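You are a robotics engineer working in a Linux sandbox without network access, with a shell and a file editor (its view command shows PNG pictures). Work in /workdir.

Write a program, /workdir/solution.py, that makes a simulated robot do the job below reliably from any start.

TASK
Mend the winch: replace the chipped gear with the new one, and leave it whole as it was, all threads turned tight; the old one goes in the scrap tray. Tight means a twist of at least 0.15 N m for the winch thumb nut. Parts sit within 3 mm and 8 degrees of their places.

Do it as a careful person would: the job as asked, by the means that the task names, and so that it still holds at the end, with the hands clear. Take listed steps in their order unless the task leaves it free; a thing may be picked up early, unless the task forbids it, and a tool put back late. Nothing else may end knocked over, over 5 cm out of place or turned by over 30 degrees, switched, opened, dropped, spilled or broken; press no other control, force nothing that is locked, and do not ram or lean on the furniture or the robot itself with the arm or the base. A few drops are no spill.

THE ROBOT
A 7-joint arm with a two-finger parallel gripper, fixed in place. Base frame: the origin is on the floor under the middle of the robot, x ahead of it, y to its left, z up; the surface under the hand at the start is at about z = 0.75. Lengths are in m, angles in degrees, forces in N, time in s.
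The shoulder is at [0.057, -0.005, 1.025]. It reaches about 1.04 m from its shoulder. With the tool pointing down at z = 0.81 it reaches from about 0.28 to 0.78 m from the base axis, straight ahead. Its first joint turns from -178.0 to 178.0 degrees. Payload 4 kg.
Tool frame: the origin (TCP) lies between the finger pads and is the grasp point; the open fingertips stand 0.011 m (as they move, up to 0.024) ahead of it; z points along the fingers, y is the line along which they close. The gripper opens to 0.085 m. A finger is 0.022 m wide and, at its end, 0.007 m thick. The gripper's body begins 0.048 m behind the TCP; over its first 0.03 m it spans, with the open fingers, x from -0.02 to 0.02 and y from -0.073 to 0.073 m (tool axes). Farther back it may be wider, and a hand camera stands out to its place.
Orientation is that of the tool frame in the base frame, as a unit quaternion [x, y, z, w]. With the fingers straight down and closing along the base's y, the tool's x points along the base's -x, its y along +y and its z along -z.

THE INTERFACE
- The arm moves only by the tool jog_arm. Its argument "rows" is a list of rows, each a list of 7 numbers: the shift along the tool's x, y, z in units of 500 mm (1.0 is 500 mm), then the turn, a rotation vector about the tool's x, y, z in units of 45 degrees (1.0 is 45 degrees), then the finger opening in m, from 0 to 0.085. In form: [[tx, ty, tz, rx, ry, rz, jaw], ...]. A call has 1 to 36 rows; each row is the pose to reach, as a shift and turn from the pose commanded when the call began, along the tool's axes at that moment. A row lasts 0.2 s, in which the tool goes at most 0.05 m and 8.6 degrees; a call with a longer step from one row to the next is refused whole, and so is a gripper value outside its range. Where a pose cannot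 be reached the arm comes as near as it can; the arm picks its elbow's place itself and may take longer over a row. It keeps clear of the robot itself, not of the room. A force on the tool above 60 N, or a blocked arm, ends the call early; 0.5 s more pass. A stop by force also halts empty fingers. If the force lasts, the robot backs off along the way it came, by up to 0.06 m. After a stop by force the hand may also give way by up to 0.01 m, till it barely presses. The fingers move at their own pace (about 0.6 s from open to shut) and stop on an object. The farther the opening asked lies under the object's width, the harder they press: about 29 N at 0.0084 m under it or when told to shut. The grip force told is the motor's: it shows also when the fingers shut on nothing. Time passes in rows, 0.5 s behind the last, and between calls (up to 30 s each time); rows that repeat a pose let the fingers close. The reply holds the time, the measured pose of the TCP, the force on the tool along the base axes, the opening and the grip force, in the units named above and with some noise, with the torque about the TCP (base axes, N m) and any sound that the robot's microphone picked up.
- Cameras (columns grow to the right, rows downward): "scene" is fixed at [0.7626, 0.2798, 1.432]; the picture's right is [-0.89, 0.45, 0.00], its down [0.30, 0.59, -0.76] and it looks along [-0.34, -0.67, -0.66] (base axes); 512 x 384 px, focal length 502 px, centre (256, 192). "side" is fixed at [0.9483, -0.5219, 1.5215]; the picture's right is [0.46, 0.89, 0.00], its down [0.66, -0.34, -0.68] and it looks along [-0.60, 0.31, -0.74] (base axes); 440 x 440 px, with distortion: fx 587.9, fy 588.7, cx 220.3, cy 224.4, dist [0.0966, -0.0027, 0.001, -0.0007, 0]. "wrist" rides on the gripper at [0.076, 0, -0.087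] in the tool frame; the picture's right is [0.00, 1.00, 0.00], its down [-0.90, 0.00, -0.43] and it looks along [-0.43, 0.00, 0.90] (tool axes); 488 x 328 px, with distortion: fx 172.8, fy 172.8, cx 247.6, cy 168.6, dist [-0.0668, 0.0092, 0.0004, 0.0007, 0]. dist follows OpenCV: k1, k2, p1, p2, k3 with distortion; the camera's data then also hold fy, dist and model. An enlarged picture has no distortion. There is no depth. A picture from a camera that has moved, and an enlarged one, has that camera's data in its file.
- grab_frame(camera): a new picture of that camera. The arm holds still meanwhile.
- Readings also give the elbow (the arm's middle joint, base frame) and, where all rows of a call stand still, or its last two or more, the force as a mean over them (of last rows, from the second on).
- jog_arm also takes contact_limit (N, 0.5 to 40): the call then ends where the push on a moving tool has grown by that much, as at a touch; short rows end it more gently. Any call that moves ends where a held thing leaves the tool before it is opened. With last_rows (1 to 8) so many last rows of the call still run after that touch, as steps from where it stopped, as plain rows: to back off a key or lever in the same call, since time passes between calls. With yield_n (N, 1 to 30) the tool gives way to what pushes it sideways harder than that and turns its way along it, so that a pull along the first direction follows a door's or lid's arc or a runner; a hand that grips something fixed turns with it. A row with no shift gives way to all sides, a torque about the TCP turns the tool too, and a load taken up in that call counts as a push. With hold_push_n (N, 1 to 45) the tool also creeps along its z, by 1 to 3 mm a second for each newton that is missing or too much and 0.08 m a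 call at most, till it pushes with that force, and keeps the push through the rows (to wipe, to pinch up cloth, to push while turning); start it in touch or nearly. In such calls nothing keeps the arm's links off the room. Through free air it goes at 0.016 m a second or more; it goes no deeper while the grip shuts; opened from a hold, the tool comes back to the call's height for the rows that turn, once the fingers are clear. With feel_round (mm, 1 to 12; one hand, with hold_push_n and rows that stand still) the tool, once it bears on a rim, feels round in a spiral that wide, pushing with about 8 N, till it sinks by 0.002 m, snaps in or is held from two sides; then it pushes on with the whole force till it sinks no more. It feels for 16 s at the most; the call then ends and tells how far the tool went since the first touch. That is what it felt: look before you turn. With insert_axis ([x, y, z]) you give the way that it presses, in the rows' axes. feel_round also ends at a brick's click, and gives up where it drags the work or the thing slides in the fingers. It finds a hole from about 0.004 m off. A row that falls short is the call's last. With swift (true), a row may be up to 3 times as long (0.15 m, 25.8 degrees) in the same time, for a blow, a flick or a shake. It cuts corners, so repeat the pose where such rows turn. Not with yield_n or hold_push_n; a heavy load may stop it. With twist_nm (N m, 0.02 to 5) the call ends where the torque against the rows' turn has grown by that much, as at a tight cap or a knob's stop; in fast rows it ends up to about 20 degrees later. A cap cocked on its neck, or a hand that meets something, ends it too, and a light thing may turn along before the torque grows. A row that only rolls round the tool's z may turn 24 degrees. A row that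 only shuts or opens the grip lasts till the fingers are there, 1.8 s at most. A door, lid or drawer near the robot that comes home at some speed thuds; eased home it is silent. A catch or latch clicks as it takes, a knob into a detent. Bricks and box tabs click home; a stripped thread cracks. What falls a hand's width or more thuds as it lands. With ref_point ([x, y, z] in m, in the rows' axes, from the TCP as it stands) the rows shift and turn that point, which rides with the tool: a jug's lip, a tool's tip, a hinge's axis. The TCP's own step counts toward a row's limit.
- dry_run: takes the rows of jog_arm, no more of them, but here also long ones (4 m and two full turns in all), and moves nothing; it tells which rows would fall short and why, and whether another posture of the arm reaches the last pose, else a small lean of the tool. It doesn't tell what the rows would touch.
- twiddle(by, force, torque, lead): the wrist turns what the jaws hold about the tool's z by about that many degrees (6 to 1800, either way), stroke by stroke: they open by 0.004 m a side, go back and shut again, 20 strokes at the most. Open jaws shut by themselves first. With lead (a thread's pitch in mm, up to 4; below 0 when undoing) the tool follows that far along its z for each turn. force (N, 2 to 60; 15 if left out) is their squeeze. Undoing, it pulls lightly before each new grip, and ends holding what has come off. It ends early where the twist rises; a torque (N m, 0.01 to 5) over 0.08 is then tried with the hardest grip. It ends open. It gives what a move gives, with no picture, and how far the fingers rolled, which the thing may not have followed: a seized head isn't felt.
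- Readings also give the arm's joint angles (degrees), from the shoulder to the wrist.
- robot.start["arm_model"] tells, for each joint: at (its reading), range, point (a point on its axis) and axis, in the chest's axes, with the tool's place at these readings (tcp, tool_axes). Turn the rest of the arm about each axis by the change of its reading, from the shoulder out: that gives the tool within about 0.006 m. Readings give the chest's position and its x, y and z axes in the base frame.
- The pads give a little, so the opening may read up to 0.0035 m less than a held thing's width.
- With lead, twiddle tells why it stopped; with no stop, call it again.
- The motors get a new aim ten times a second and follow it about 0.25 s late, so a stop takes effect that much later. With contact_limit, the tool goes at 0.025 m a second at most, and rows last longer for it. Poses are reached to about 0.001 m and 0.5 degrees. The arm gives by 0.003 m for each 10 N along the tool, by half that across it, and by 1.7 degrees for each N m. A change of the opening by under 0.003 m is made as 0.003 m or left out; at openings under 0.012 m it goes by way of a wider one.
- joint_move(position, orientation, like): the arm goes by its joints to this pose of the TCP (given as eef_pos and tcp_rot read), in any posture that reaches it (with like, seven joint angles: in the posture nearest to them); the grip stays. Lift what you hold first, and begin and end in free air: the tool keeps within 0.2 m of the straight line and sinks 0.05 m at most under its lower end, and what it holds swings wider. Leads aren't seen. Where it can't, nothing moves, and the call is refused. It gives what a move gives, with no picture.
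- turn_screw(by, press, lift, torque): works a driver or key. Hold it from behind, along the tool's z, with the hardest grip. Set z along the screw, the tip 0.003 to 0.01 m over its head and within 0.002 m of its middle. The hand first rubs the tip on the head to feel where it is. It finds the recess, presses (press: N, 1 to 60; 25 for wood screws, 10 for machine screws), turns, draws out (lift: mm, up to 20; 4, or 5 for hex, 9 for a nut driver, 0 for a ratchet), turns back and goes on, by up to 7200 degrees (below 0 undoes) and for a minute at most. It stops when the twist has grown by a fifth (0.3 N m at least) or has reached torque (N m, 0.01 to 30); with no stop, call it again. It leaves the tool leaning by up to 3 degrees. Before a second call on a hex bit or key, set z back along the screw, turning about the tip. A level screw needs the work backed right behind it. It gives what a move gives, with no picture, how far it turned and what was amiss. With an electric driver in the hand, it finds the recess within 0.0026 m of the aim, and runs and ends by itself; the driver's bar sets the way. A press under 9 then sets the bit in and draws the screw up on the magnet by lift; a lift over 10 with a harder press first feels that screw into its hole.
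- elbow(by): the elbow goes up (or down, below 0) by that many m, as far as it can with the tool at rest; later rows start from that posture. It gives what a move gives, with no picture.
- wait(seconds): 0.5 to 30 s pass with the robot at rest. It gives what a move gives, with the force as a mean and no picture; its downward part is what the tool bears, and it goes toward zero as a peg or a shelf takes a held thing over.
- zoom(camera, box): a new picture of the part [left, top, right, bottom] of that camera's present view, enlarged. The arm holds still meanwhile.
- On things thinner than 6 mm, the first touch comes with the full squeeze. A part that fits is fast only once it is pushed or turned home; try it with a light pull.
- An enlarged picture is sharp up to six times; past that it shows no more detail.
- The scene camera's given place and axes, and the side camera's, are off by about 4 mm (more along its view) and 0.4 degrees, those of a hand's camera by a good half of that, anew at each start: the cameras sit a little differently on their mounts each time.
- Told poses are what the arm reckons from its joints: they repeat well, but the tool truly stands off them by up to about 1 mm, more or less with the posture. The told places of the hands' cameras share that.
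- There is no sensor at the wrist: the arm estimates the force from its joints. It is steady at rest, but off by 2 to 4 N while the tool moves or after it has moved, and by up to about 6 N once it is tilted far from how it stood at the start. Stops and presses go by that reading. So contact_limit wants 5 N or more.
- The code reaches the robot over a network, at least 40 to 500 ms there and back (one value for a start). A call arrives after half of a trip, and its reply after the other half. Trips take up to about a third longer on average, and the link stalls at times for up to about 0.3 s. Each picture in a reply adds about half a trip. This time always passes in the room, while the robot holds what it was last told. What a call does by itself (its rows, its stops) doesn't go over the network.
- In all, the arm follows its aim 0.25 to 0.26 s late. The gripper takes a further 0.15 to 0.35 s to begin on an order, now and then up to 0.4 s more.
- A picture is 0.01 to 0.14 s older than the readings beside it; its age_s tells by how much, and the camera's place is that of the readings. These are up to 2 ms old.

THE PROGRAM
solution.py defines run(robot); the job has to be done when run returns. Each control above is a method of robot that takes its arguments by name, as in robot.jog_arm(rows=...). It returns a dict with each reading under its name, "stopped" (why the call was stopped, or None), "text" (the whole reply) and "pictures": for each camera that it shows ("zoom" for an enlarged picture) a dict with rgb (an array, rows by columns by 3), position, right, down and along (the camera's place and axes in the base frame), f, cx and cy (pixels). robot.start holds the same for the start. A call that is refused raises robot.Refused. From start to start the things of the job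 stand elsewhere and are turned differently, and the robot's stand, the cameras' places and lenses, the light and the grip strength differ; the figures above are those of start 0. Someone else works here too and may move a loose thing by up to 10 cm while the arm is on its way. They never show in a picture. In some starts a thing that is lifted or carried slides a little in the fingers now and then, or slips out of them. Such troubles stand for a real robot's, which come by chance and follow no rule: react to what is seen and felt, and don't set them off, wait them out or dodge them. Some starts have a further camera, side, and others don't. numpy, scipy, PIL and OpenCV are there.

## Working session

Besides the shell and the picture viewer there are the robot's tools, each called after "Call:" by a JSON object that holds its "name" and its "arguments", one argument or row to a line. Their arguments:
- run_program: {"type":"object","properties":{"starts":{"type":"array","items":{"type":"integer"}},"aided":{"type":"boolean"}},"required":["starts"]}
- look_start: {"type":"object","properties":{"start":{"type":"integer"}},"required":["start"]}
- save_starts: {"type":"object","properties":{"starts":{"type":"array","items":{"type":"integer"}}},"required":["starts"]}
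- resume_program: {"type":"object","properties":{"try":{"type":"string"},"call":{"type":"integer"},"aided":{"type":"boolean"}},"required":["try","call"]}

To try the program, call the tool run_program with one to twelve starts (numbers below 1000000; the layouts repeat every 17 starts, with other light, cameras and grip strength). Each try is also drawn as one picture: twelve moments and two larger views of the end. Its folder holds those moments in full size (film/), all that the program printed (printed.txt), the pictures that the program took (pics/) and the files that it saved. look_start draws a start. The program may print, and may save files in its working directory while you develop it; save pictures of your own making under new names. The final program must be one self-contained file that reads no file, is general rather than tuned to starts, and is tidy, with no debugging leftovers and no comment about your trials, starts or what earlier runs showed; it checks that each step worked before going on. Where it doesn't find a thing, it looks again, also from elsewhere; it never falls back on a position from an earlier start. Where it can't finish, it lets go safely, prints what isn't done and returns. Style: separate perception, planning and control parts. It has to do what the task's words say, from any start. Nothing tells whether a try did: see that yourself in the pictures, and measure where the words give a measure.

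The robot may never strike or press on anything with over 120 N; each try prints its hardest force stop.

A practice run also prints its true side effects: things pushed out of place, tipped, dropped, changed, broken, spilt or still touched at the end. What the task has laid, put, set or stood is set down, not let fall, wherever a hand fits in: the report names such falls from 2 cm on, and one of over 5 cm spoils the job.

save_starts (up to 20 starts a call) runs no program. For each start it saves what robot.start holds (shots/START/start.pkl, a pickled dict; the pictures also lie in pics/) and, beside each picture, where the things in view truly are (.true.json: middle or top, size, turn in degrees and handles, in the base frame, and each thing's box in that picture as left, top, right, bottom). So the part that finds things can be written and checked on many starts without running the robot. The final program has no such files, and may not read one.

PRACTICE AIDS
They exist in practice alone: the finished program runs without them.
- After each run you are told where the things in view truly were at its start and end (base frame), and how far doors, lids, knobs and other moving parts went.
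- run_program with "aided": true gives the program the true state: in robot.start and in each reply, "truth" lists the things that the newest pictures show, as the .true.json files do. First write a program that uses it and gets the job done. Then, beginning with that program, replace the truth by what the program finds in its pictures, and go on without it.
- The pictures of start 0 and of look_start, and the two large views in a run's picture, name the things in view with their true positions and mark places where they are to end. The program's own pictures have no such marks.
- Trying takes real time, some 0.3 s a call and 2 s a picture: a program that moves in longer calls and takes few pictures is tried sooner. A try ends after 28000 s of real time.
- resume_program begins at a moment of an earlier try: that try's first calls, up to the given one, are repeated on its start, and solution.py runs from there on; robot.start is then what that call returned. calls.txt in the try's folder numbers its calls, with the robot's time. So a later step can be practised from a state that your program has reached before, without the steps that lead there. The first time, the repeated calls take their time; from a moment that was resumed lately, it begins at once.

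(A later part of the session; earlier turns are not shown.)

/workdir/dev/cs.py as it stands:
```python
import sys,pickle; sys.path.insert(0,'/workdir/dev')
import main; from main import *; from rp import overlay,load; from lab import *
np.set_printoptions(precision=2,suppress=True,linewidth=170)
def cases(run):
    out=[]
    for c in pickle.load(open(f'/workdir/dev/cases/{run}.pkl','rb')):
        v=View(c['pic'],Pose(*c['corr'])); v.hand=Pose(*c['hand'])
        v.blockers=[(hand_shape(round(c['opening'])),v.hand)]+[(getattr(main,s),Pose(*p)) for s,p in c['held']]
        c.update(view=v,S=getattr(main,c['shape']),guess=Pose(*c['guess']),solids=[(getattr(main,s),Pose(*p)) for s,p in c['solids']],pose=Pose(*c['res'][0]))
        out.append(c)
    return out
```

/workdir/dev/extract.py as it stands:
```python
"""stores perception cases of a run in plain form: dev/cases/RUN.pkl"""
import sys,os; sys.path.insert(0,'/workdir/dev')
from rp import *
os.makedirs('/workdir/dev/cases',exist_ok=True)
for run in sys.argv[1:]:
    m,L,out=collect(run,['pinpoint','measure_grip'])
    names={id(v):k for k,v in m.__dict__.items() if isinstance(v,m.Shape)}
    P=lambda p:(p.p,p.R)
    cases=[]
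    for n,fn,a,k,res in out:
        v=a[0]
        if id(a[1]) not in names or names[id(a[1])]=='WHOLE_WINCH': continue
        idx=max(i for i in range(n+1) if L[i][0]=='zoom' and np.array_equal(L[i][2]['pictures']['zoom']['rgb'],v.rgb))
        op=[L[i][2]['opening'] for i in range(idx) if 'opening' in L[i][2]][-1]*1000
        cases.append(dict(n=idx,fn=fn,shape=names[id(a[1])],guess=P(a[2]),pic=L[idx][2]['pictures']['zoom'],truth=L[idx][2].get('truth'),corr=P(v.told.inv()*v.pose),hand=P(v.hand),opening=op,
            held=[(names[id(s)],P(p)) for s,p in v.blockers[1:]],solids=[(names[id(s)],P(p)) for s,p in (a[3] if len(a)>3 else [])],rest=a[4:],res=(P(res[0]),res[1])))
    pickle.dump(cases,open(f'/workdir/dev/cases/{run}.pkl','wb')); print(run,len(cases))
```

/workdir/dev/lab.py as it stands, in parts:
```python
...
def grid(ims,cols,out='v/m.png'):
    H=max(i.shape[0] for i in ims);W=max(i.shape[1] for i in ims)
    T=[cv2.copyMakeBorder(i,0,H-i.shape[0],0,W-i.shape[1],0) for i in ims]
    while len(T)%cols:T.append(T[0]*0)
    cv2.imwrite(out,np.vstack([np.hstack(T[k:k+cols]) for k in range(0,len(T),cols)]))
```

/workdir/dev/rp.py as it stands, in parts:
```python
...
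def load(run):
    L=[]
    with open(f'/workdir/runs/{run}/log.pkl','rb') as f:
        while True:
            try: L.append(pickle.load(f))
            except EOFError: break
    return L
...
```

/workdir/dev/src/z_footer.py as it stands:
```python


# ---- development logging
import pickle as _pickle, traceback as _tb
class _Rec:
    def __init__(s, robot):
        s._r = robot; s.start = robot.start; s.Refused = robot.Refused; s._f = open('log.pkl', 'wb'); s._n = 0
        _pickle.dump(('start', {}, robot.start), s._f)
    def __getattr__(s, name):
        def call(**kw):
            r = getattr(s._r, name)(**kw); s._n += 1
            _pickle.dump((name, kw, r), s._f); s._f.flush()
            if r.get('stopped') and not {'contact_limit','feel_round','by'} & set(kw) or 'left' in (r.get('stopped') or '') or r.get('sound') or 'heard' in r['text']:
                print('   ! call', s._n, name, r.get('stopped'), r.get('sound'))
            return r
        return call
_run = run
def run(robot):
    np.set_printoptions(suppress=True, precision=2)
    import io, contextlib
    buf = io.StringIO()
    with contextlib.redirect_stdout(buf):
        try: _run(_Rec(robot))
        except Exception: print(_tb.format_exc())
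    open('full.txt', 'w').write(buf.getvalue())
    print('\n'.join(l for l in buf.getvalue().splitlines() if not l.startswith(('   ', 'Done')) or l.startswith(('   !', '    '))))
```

View /workdir/v/m.png

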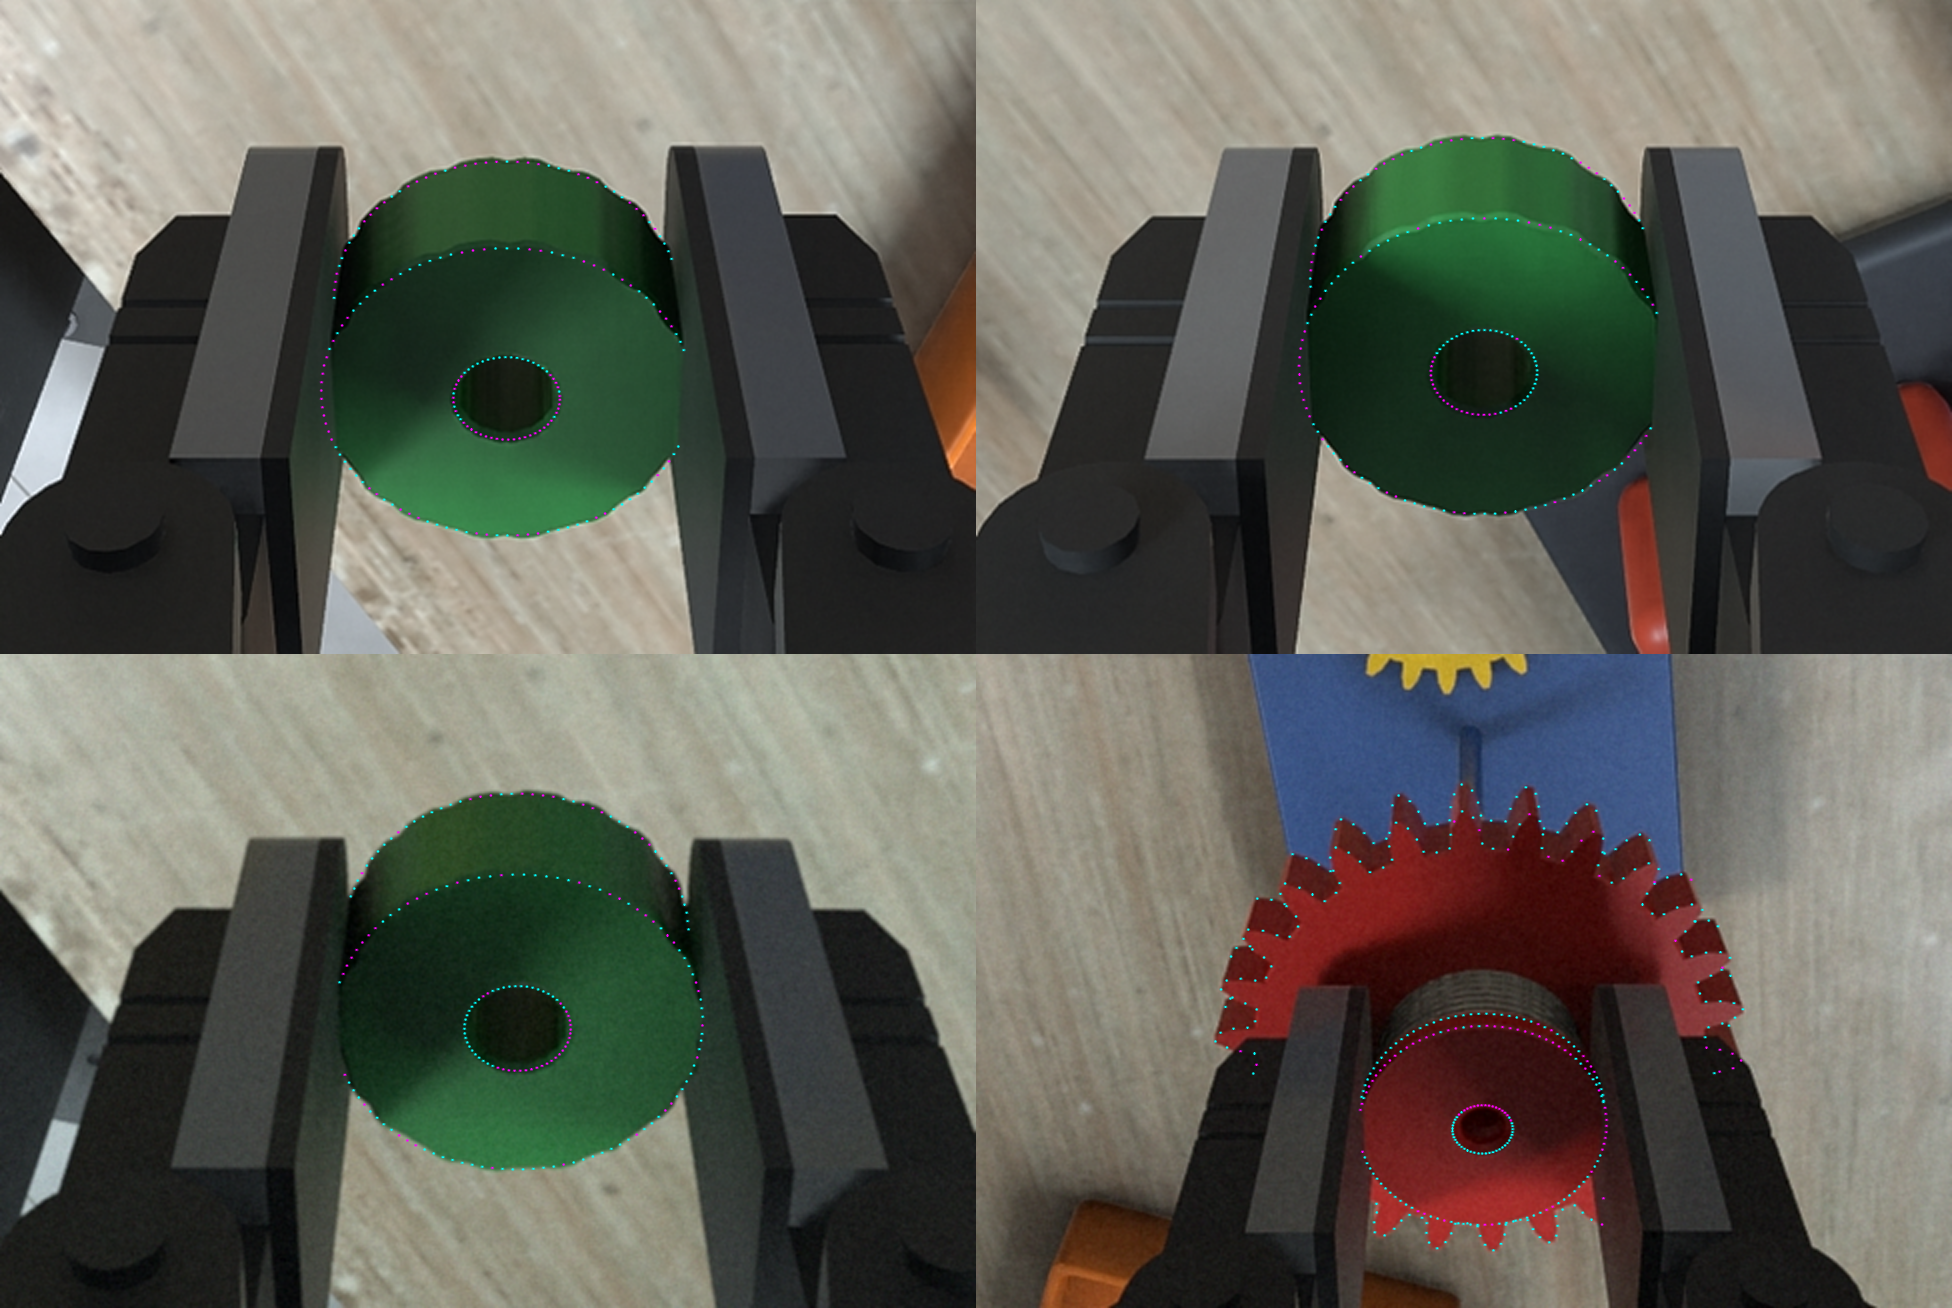

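```bash
cd /workdir; python3 dev/extract.py 019_start0 019_start2 019_start8 019_start9 >/dev/null; cat > dev/t7.py <<'E'
from cs import *
ims=[]
for run in ['019_start0','019_start2','019_start8','019_start9']:
    C=[c for c in cases(run) if c['shape']=='GEAR']
    for c in (C[0],C[1],C[2]): ims.append(c['view'].rgb[...,::-1])
grid(ims,3)
L=load('019_start0'); print(L[0][2]['arm_model']); print(L[0][2]['text'])
E
python3 dev/t7.py; grep -l dry_run runs/*/calls.txt
```

```text
{'at': [-31.78, 22.64, 21.07, 79.58, -8.12, 79.18, -127.09], 'range': [[-175.0, 175.0], [-126.0, 126.0], [-175.0, 175.0], [2.0, 145.0], [-175.0, 175.0], [-117.0, 117.0], [-175.0, 175.0]], 'point': [[0.06, 0.0, -0.1284], [0.0572, -0.0046, 0.0], [0.1227, -0.0526, 0.1942], [0.1964, -0.0913, 0.3875], [0.325, -0.2507, 0.3477], [0.3879, -0.3335, 0.328], [0.3882, -0.3336, 0.1605]], 'axis': [[0.0, 0.0, 1.0], [0.5266, 0.8501, 0.0], [-0.3272, 0.2027, -0.9229], [0.7735, 0.6185, -0.1384], [-0.593, 0.7833, 0.1863], [0.7973, 0.6035, 0.0003], [-0.0011, 0.001, 1.0]], 'slides': [False, False, False, False, False, False, False], 'tcp': [0.3884, -0.3337, 0.0185], 'tool_axes': [[-1.0, -0.0007, -0.0011], [-0.0007, 1.0, -0.001], [0.0011, -0.001, -1.0]]}
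time: 0.0
eef_pos: [0.3885, -0.3338, 1.0431]
tcp_rot: [0.0, 1.0, -0.001, 0.001]
force: [0.0, 0.0, 0.0]
torque: [0.0, 0.0, 0.0]
opening: 0.0853
grasp_force: 0.1
joint angles: [-31.8, 22.6, 21.1, 79.6, -8.1, 79.2, -127.1]
elbow: [0.1961, -0.091, 1.412]
chest position: [0.0001, 0.0, 1.0248]
chest axes: [[1.0, 0.0002, 0.0], [-0.0002, 1.0, 0.0], [0.0, 0.0, 1.0]]
```

View /workdir/v/m.png

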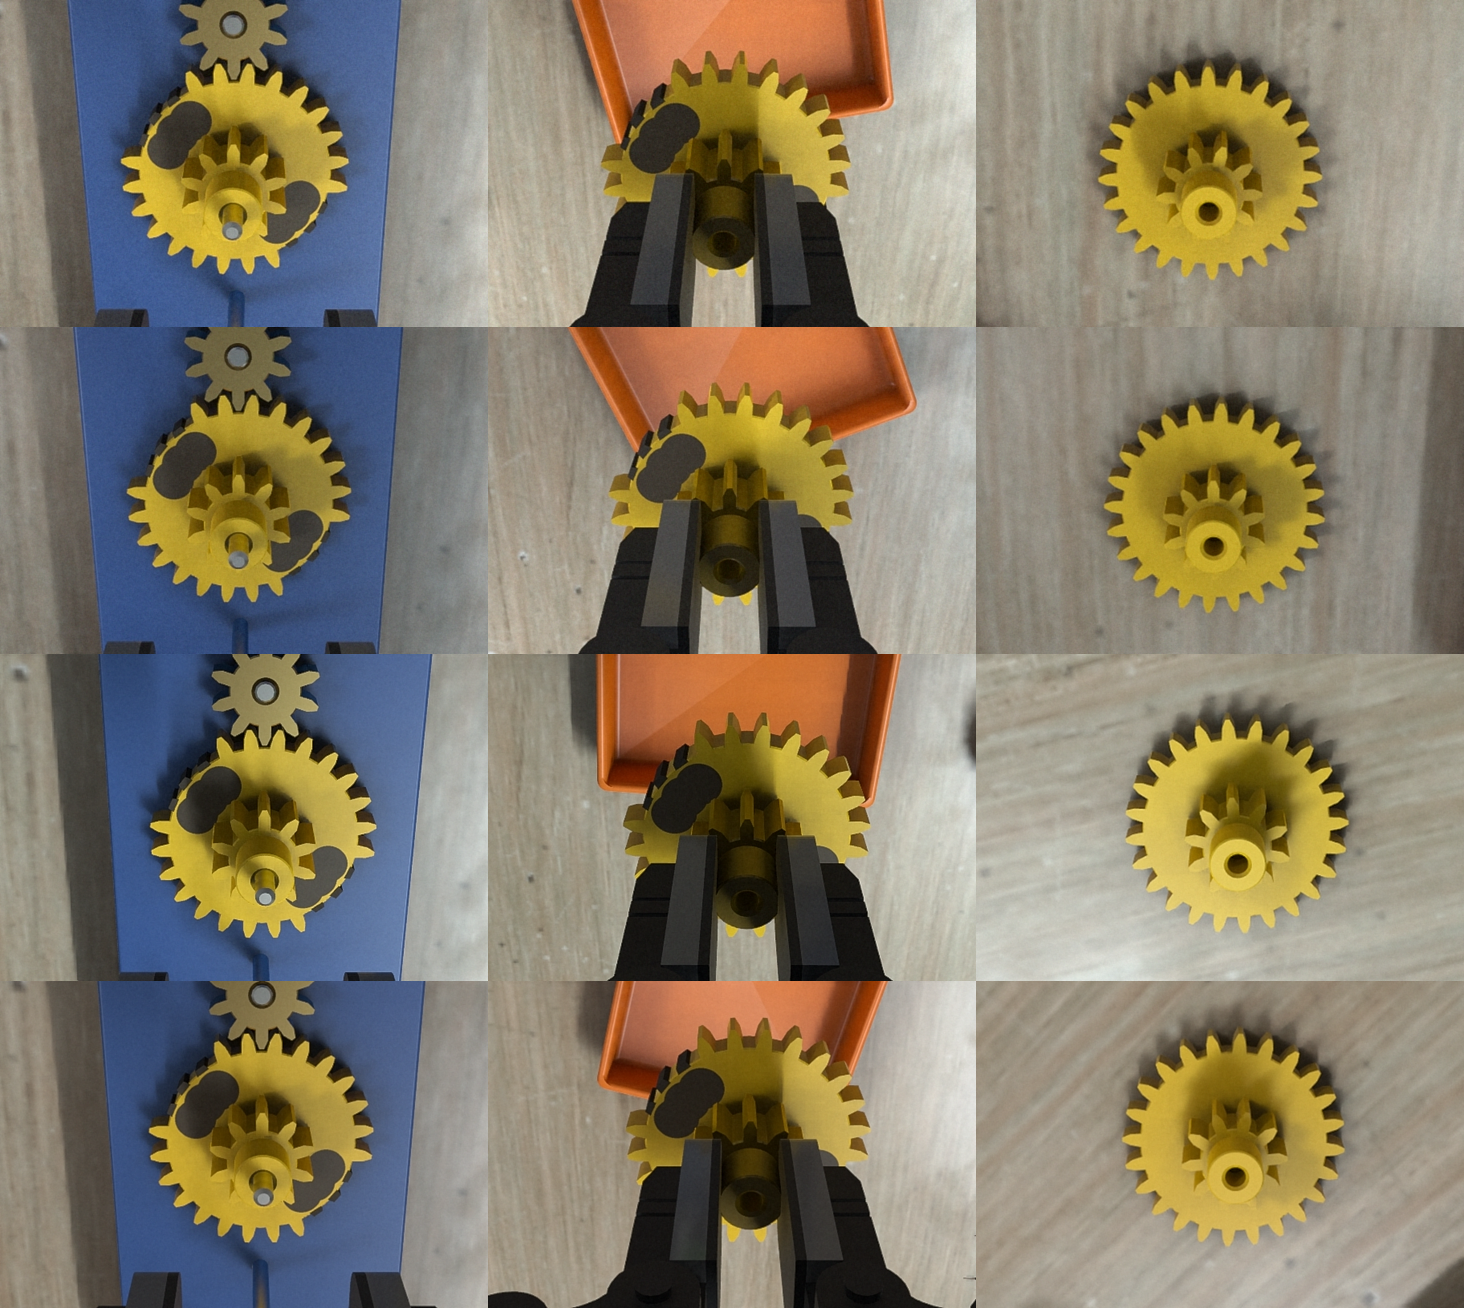

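```bash
cd /workdir && ls -la . dev dev/src && wc -l dev/src/* && cat dev/build.sh && cat dev/src/a_geometry.py dev/src/b_things.py
```

```text
.:
total 96
drwxr-xr-x  8 agent agent  4096 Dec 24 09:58 .
drwxr-xr-x 22 root  root   4096 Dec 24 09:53 ..
drwxr-xr-x  4 agent agent  4096 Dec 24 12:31 dev
drwxr-xr-x  2 agent agent  4096 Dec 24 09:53 pics
drwxr-xr-x 31 agent agent  4096 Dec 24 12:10 runs
drwxr-xr-x 19 agent agent  4096 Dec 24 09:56 shots
-rw-r--r--  1 agent agent 63158 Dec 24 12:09 solution.py
drwxr-xr-x  3 agent agent  4096 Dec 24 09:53 start0
drwxr-xr-x  2 agent agent  4096 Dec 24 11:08 v

dev:
total 56272
drwxr-xr-x 4 agent agent     4096 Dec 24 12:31 .
drwxr-xr-x 8 agent agent     4096 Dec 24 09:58 ..
-rw-r--r-- 1 agent agent 57456442 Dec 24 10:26 V.pkl
-rwxr-xr-x 1 agent agent      320 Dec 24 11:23 build.sh
-rw-r--r-- 1 agent agent      995 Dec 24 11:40 calls.py
drwxr-xr-x 2 agent agent     4096 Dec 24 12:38 cases
-rw-r--r-- 1 agent agent      666 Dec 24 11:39 cs.py
-rw-r--r-- 1 agent agent     1151 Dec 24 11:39 extract.py
-rw-r--r-- 1 agent agent     2101 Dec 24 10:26 fit.pkl
-rw-r--r-- 1 agent agent      488 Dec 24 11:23 lab.py
-rw-r--r-- 1 agent agent     2460 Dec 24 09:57 lib0.py
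-rw-r--r-- 1 agent agent     4916 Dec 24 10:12 lib1.py
-rw-r--r-- 1 agent agent    61992 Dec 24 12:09 main.py
-rw-r--r-- 1 agent agent      486 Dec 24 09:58 mont.py
-rw-r--r-- 1 agent agent     1609 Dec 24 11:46 rp.py
drwxr-xr-x 2 agent agent     4096 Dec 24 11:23 src
-rw-r--r-- 1 agent agent      536 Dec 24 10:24 t1.py
-rw-r--r-- 1 agent agent     4031 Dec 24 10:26 t2.py
-rw-r--r-- 1 agent agent     1981 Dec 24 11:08 t3.py
-rw-r--r-- 1 agent agent      684 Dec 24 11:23 t4.py
-rw-r--r-- 1 agent agent      363 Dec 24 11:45 t5.py
-rw-r--r-- 1 agent agent      713 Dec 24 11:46 t6.py
-rw-r--r-- 1 agent agent      295 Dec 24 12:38 t7.py
-rw-r--r-- 1 agent agent     5222 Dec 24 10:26 vis0.py

dev/src:
total 80
drwxr-xr-x 2 agent agent  4096 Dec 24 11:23 .
drwxr-xr-x 4 agent agent  4096 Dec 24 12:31 ..
-rw-r--r-- 1 agent agent  7439 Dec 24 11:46 a_geometry.py
-rw-r--r-- 1 agent agent  3629 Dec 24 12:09 b_things.py
-rw-r--r-- 1 agent agent 20370 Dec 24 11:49 c_perception.py
-rw-r--r-- 1 agent agent  8306 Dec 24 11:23 d_planning.py
-rw-r--r-- 1 agent agent 22248 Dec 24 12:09 e_control.py
-rw-r--r-- 1 agent agent  1166 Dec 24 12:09 z_footer.py
  191 dev/src/a_geometry.py
   68 dev/src/b_things.py
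  381 dev/src/c_perception.py
  174 dev/src/d_planning.py
  486 dev/src/e_control.py
   26 dev/src/z_footer.py
 1326 total
#!/bin/bash
cd /workdir/dev/src
cat a_*.py b_*.py c_*.py d_*.py e_*.py > ../main.py
if [ "$1" = clean ]; then cp ../main.py /workdir/solution.py; else cat ../main.py z_footer.py > /workdir/solution.py; fi
python3 -m pyflakes ../main.py 2>/dev/null; python3 -c "import ast;ast.parse(open('/workdir/solution.py').read())"
"""Mend the winch: swap its chipped gear for the new one and put it together again.

Order of work: both thumb nuts, the bridge bar and the drum gear come off and are parked on the
bench; the chipped gear goes into the scrap tray; the new gear, the drum gear, the bar and the nuts
go on, and the nuts are turned tight.

Lengths are in mm and angles in degrees; only Arm and View see the robot's own units. The hand's
frame has its origin at the TCP, z up along the fingers, x toward the hand camera and y along the
line on which the fingers close.
"""
import copy
import itertools
from functools import cached_property, lru_cache

import cv2
import numpy as np
from scipy import ndimage
from scipy.spatial.transform import Rotation

# ======================================================================================= geometry

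UP = np.array([0.0, 0.0, 1.0])


def wrap(angle, period=360.0):
    return (angle + period / 2) % period - period / 2


def bearing(vector):
    return np.degrees(np.arctan2(vector[1], vector[0]))


def span(half, step):
    """Evenly spaced values from -half to half, zero among them."""
    count = int(half / step)
    return np.arange(-count, count + 1) * float(step)


def lattice(*axes):
    return np.array(list(itertools.product(*axes)), float)


def turn_matrix(vector):
    return Rotation.from_rotvec(vector, degrees=True).as_matrix()


def turn_vector(matrix):
    return Rotation.from_matrix(matrix).as_rotvec(degrees=True)


class Pose:
    """A rigid placement. Calling it maps points; a * b is b as given in a's frame."""

    def __init__(self, p=(0, 0, 0), R=np.eye(3)):
        self.p, self.R = np.array(p, float), R

    @staticmethod
    def upright(p, yaw=0.0):
        return Pose(p, turn_matrix(UP * yaw))

    def __call__(self, points):
        return np.asarray(points) @ self.R.T + self.p

    def __mul__(self, other):
        return Pose(self(other.p), self.R @ other.R)

    def inv(self):
        return Pose(-self.p @ self.R, self.R.T)

    def moved(self, shift=(0, 0, 0), turn=(0, 0, 0)):
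        """Shifted, and turned about its own origin, both in the outer axes."""
        return Pose(self.p + shift, turn_matrix(turn) @ self.R)

    def at_height(self, z):
        return Pose([self.p[0], self.p[1], z], self.R)

    @property
    def yaw(self):
        return bearing([self.R[0, 0] + self.R[1, 1], self.R[1, 0] - self.R[0, 1]])

    @property
    def lean(self):
        """The turn that follows the yaw, in the axes that the yaw gives."""
        return turn_vector(turn_matrix(-UP * self.yaw) @ self.R)

    @property
    def tilt(self):
        return np.degrees(np.arccos(np.clip(self.R[2, 2], -1, 1)))


def circle(radius, x=0.0):
    angles = np.linspace(0, 2 * np.pi, 48, endpoint=False)
    return np.c_[x + radius * np.cos(angles), radius * np.sin(angles)]


def box(x0, x1, y0, y1):
    return np.array([[x1, y1], [x0, y1], [x0, y0], [x1, y0]], float)


def rectangle(length, width):
    return box(-length / 2, length / 2, -width / 2, width / 2)


def cog(teeth, first=0.0):
    """Outline of a module 2 spur gear whose first tooth points along the given angle."""
    radii = teeth + np.array([-2.32, 0.0, 1.7, 1.7, 0.0, -2.32])
    root = 1.65 if teeth > 12 else 1.42
    flanks = np.arcsin(np.array([-root, -1.32, -0.5, 0.5, 1.32, root]) / radii)
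    angles = np.radians(first + np.arange(teeth)[:, None] * 360 / teeth) + flanks
    return np.stack([radii * np.cos(angles), radii * np.sin(angles)], -1).reshape(-1, 2)


def trace(outline, height, spacing):
    """Points spread evenly along an outline at a height, and the outline's direction at each."""
    sides = np.roll(outline, -1, axis=0) - outline
    lengths = np.linalg.norm(sides, axis=1)
    starts = np.r_[0, np.cumsum(lengths)]
    stations = np.arange(0.4 * spacing, starts[-1], spacing)
    side = np.searchsorted(starts, stations) - 1
    directions = sides[side] / lengths[side, None]
    points = outline[side] + directions * (stations - starts[side])[:, None]
    return np.c_[points, np.full(len(side), height)], np.c_[directions, np.zeros(len(side))]


class Slab:
    """An outline extruded from low to high; rims are the heights where it shows as an edge."""

    GRAIN = 0.2

    def __init__(self, outline, low, high, colour=None, rims=()):
        self.outline, self.low, self.high, self.colour, self.rims = outline, low, high, colour, rims
        hull = cv2.convexHull(outline.astype(np.float32))[:, 0]
        self.corners = np.vstack([np.c_[hull, np.full(len(hull), z)] for z in (low, high)])

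    def shifted(self, x, z, rims=True):
        return Slab(self.outline + [x, 0], self.low + z, self.high + z, self.colour,
                    [rim + z for rim in self.rims if rims])

    @cached_property
    def _raster(self):
        origin = self.outline.min(0) - 1
        cells = (self.outline - origin) / self.GRAIN
        inside = np.zeros((cells.max(0)[::-1] + 5).astype(int), np.uint8)
        cv2.fillPoly(inside, [np.round(cells * 16).astype(np.int32)], 1, shift=4)
        return origin, cv2.erode(inside, np.ones((3, 3))) > 0

    def hides(self, points, eye):
        """Which of the points the slab covers, as seen from the eye."""
        origin, inside = self._raster
        rays = eye - points
        ends = (np.array([[self.low + 0.1], [self.high - 0.1]]) - points[:, 2]) / (rays[:, 2] + 1e-9)
        enter, leave = np.clip(np.sort(ends, axis=0), 0, 1)
        stations = enter[:, None] + (leave - enter)[:, None] * np.linspace(0, 1, 12)
        cells = (points[:, None, :2] + stations[..., None] * rays[:, None, :2] - origin) / self.GRAIN
        cells = np.clip(np.round(cells), 0, np.array(inside.shape[::-1]) - 1).astype(int)
        return (leave > enter) & inside[cells[..., 1], cells[..., 0]].any(1)


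class Shape:
    """A solid made of slabs, with marks (outline, height) on its faces. The first slab's colour is
    the one it is sought by."""

    def __init__(self, slabs, marks=()):
        self.slabs, self.marks, self.colour = slabs, marks, slabs[0].colour
        self.corners = np.vstack([slab.corners for slab in slabs])
        self.height = self.corners[:, 2].max()
        self.radius = np.linalg.norm(self.corners[:, :2], axis=1).max()

    @cached_property
    def edges(self):
        """Points and directions on the rims and marks; closer on small ones, so that holes count."""
        lines = [(slab.outline, rim) for slab in self.slabs for rim in slab.rims] + list(self.marks)
        traces = [trace(outline, height, np.sqrt(cv2.arcLength(outline.astype(np.float32), True)) / 12)
                  for outline, height in lines]
        return tuple(np.vstack(part) for part in zip(*traces))

    @cached_property
    def skin(self):
        return np.vstack([trace(slab.outline, z, 5.0)[0]
                          for slab in self.slabs for z in (slab.low, slab.high)])

    def hides(self, points, eye):
        return np.any([slab.hides(points, eye) for slab in self.slabs], axis=0)

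    def carrying(self, loads):
        """This shape with others on it, each given as (shape, x, z, whether its edges count)."""
        slabs = [slab.shifted(x, z, rims) for shape, x, z, rims in loads for slab in shape.slabs]
        marks = [(outline + [x, 0], height + z)
                 for shape, x, z, rims in loads if rims for outline, height in shape.marks]
        return Shape(self.slabs + slabs, list(self.marks) + marks)


# ======================================================================= the winch, parts and hand

# The winch's frame lies on the bench under the middle of the bar, x toward the motor.
STUDS_X, GEAR_X, DRUM_X, MOTOR_X = (72.0, -72.0), 12.0, -24.0, 46.0
DECK_Z, BAR_Z, NUT_Z, SHAFT_TIP_Z, STUD_TIP_Z = 36.0, 66.0, 76.0, 72.6, 90.0
WHEEL_TEETH, PINION_TEETH, DRUM_TEETH = 24, 10, 26
WHEEL_FIRST_TOOTH = 7.5
THREAD_PITCH, THREAD_TURNS = 1.0, 6.0
TRAY_FLOOR = 4.0
BENCH_Z = 750.0  # roughly; the true height is felt

FRAME = Shape(
    [Slab(rectangle(167.4, 71.5), 0, DECK_Z + 0.3, "blue", [DECK_Z + 0.3])]
    + [Slab(circle(6, x), DECK_Z, BAR_Z, "blue") for x in STUDS_X]
    + [Slab(circle(3, x), BAR_Z, STUD_TIP_Z - 1) for x in STUDS_X]
    + [Slab(circle(2, x), DECK_Z, SHAFT_TIP_Z - 1) for x in (GEAR_X, DRUM_X)],
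    [(circle(2, x), STUD_TIP_Z) for x in STUDS_X]
    + [(circle(1.3, x), SHAFT_TIP_Z) for x in (GEAR_X, DRUM_X)])
MOTOR = Shape([Slab(cog(PINION_TEETH), 0, 8.6, None, [8.6])])
GEAR = Shape([Slab(cog(WHEEL_TEETH, WHEEL_FIRST_TOOTH), 0, 6.7, "yellow", [0, 6.7]),
              Slab(cog(PINION_TEETH), 6.7, 18.7, "yellow", [6.7, 18.7]),
              Slab(circle(5.9), 18.7, 29, "yellow", [29])], [(circle(2.9), 29)])
DRUM = Shape([Slab(cog(DRUM_TEETH), 9.5, 16, "red", [9.5, 16]),
              Slab(circle(6), 0, 9.5, "red"),
              Slab(circle(11), 16, 27),
              Slab(circle(11.9), 27, 29, "red", [27, 29])], [(circle(2.9), 29)])
BAR = Shape([Slab(rectangle(168, 20), 0, 10, "white", [0, 10])],
            [(circle(3.3, x), 10) for x in STUDS_X] + [(circle(2.4, x), 10) for x in (GEAR_X, DRUM_X)])
NUT = Shape([Slab(circle(12.85), 3.7, 14, "green", [3.7, 14]), Slab(circle(6), 0, 3.7, "green")],
            [(circle(3.7), 14)])
TRAY = Shape([Slab(rectangle(88, 100), 0, TRAY_FLOOR, "orange")]
             + [Slab(box(x, x + 4, -50, 50), 0, 24, "orange") for x in (-44, 40)]
             + [Slab(box(-44, 44, y, y + 4), 0, 24, "orange") for y in (-50, 46)])
WHOLE_WINCH = FRAME.carrying([(GEAR, GEAR_X, DECK_Z, False), (DRUM, DRUM_X, DECK_Z, False),
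                              (MOTOR, MOTOR_X, DECK_Z, False), (BAR, 0, BAR_Z, True)]
                             + [(NUT, x, NUT_Z, True) for x in STUDS_X])


class Thing:
    """Something on the bench. A part of the winch also has a seat there (x, z), the height of the
    pin that it goes over, the width at which it is gripped and the TCP's height over its foot."""

    def __init__(self, name, shape, seat=None, pin_z=None, width=None, grip_z=None):
        self.name, self.shape, self.pin_z, self.width, self.grip_z = name, shape, pin_z, width, grip_z
        self.seat = seat and Pose([seat[0], 0, seat[1]])
        self.pose = None
        self.mounted = False


def fingertip_depth(opening):
    """How far the fingertips stand out beyond the TCP."""
    return float(np.interp(opening, [13, 26, 45, 65, 85], [24.3, 23.8, 21.9, 17.8, 11.0]))


@lru_cache(maxsize=None)
def hand_shape(opening):
    tip, inner = -fingertip_depth(opening), opening / 2
    links = [(11.5, inner + 8, tip, tip + 20), (13, inner + 16, tip + 20, tip + 38),
             (16, inner + 28, tip + 38, 32), (20, min(inner + 42, 73), 32, 48)]
    fingers = [Slab(box(-half, half, side * inner, side * outer), low, high)
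               for half, outer, low, high in links for side in (-1, 1)]
    return Shape(fingers + [Slab(box(-12, 12, -70, 70), 48, 58), Slab(box(-20, 20, -70, 70), 58, 78),
                            Slab(circle(42), 78, 160), Slab(box(-60, -35, -18, 18), 82, 125)])


CAMERA_HOUSING = Shape([Slab(box(62, 100, -15, 15), 79, 120)])
```

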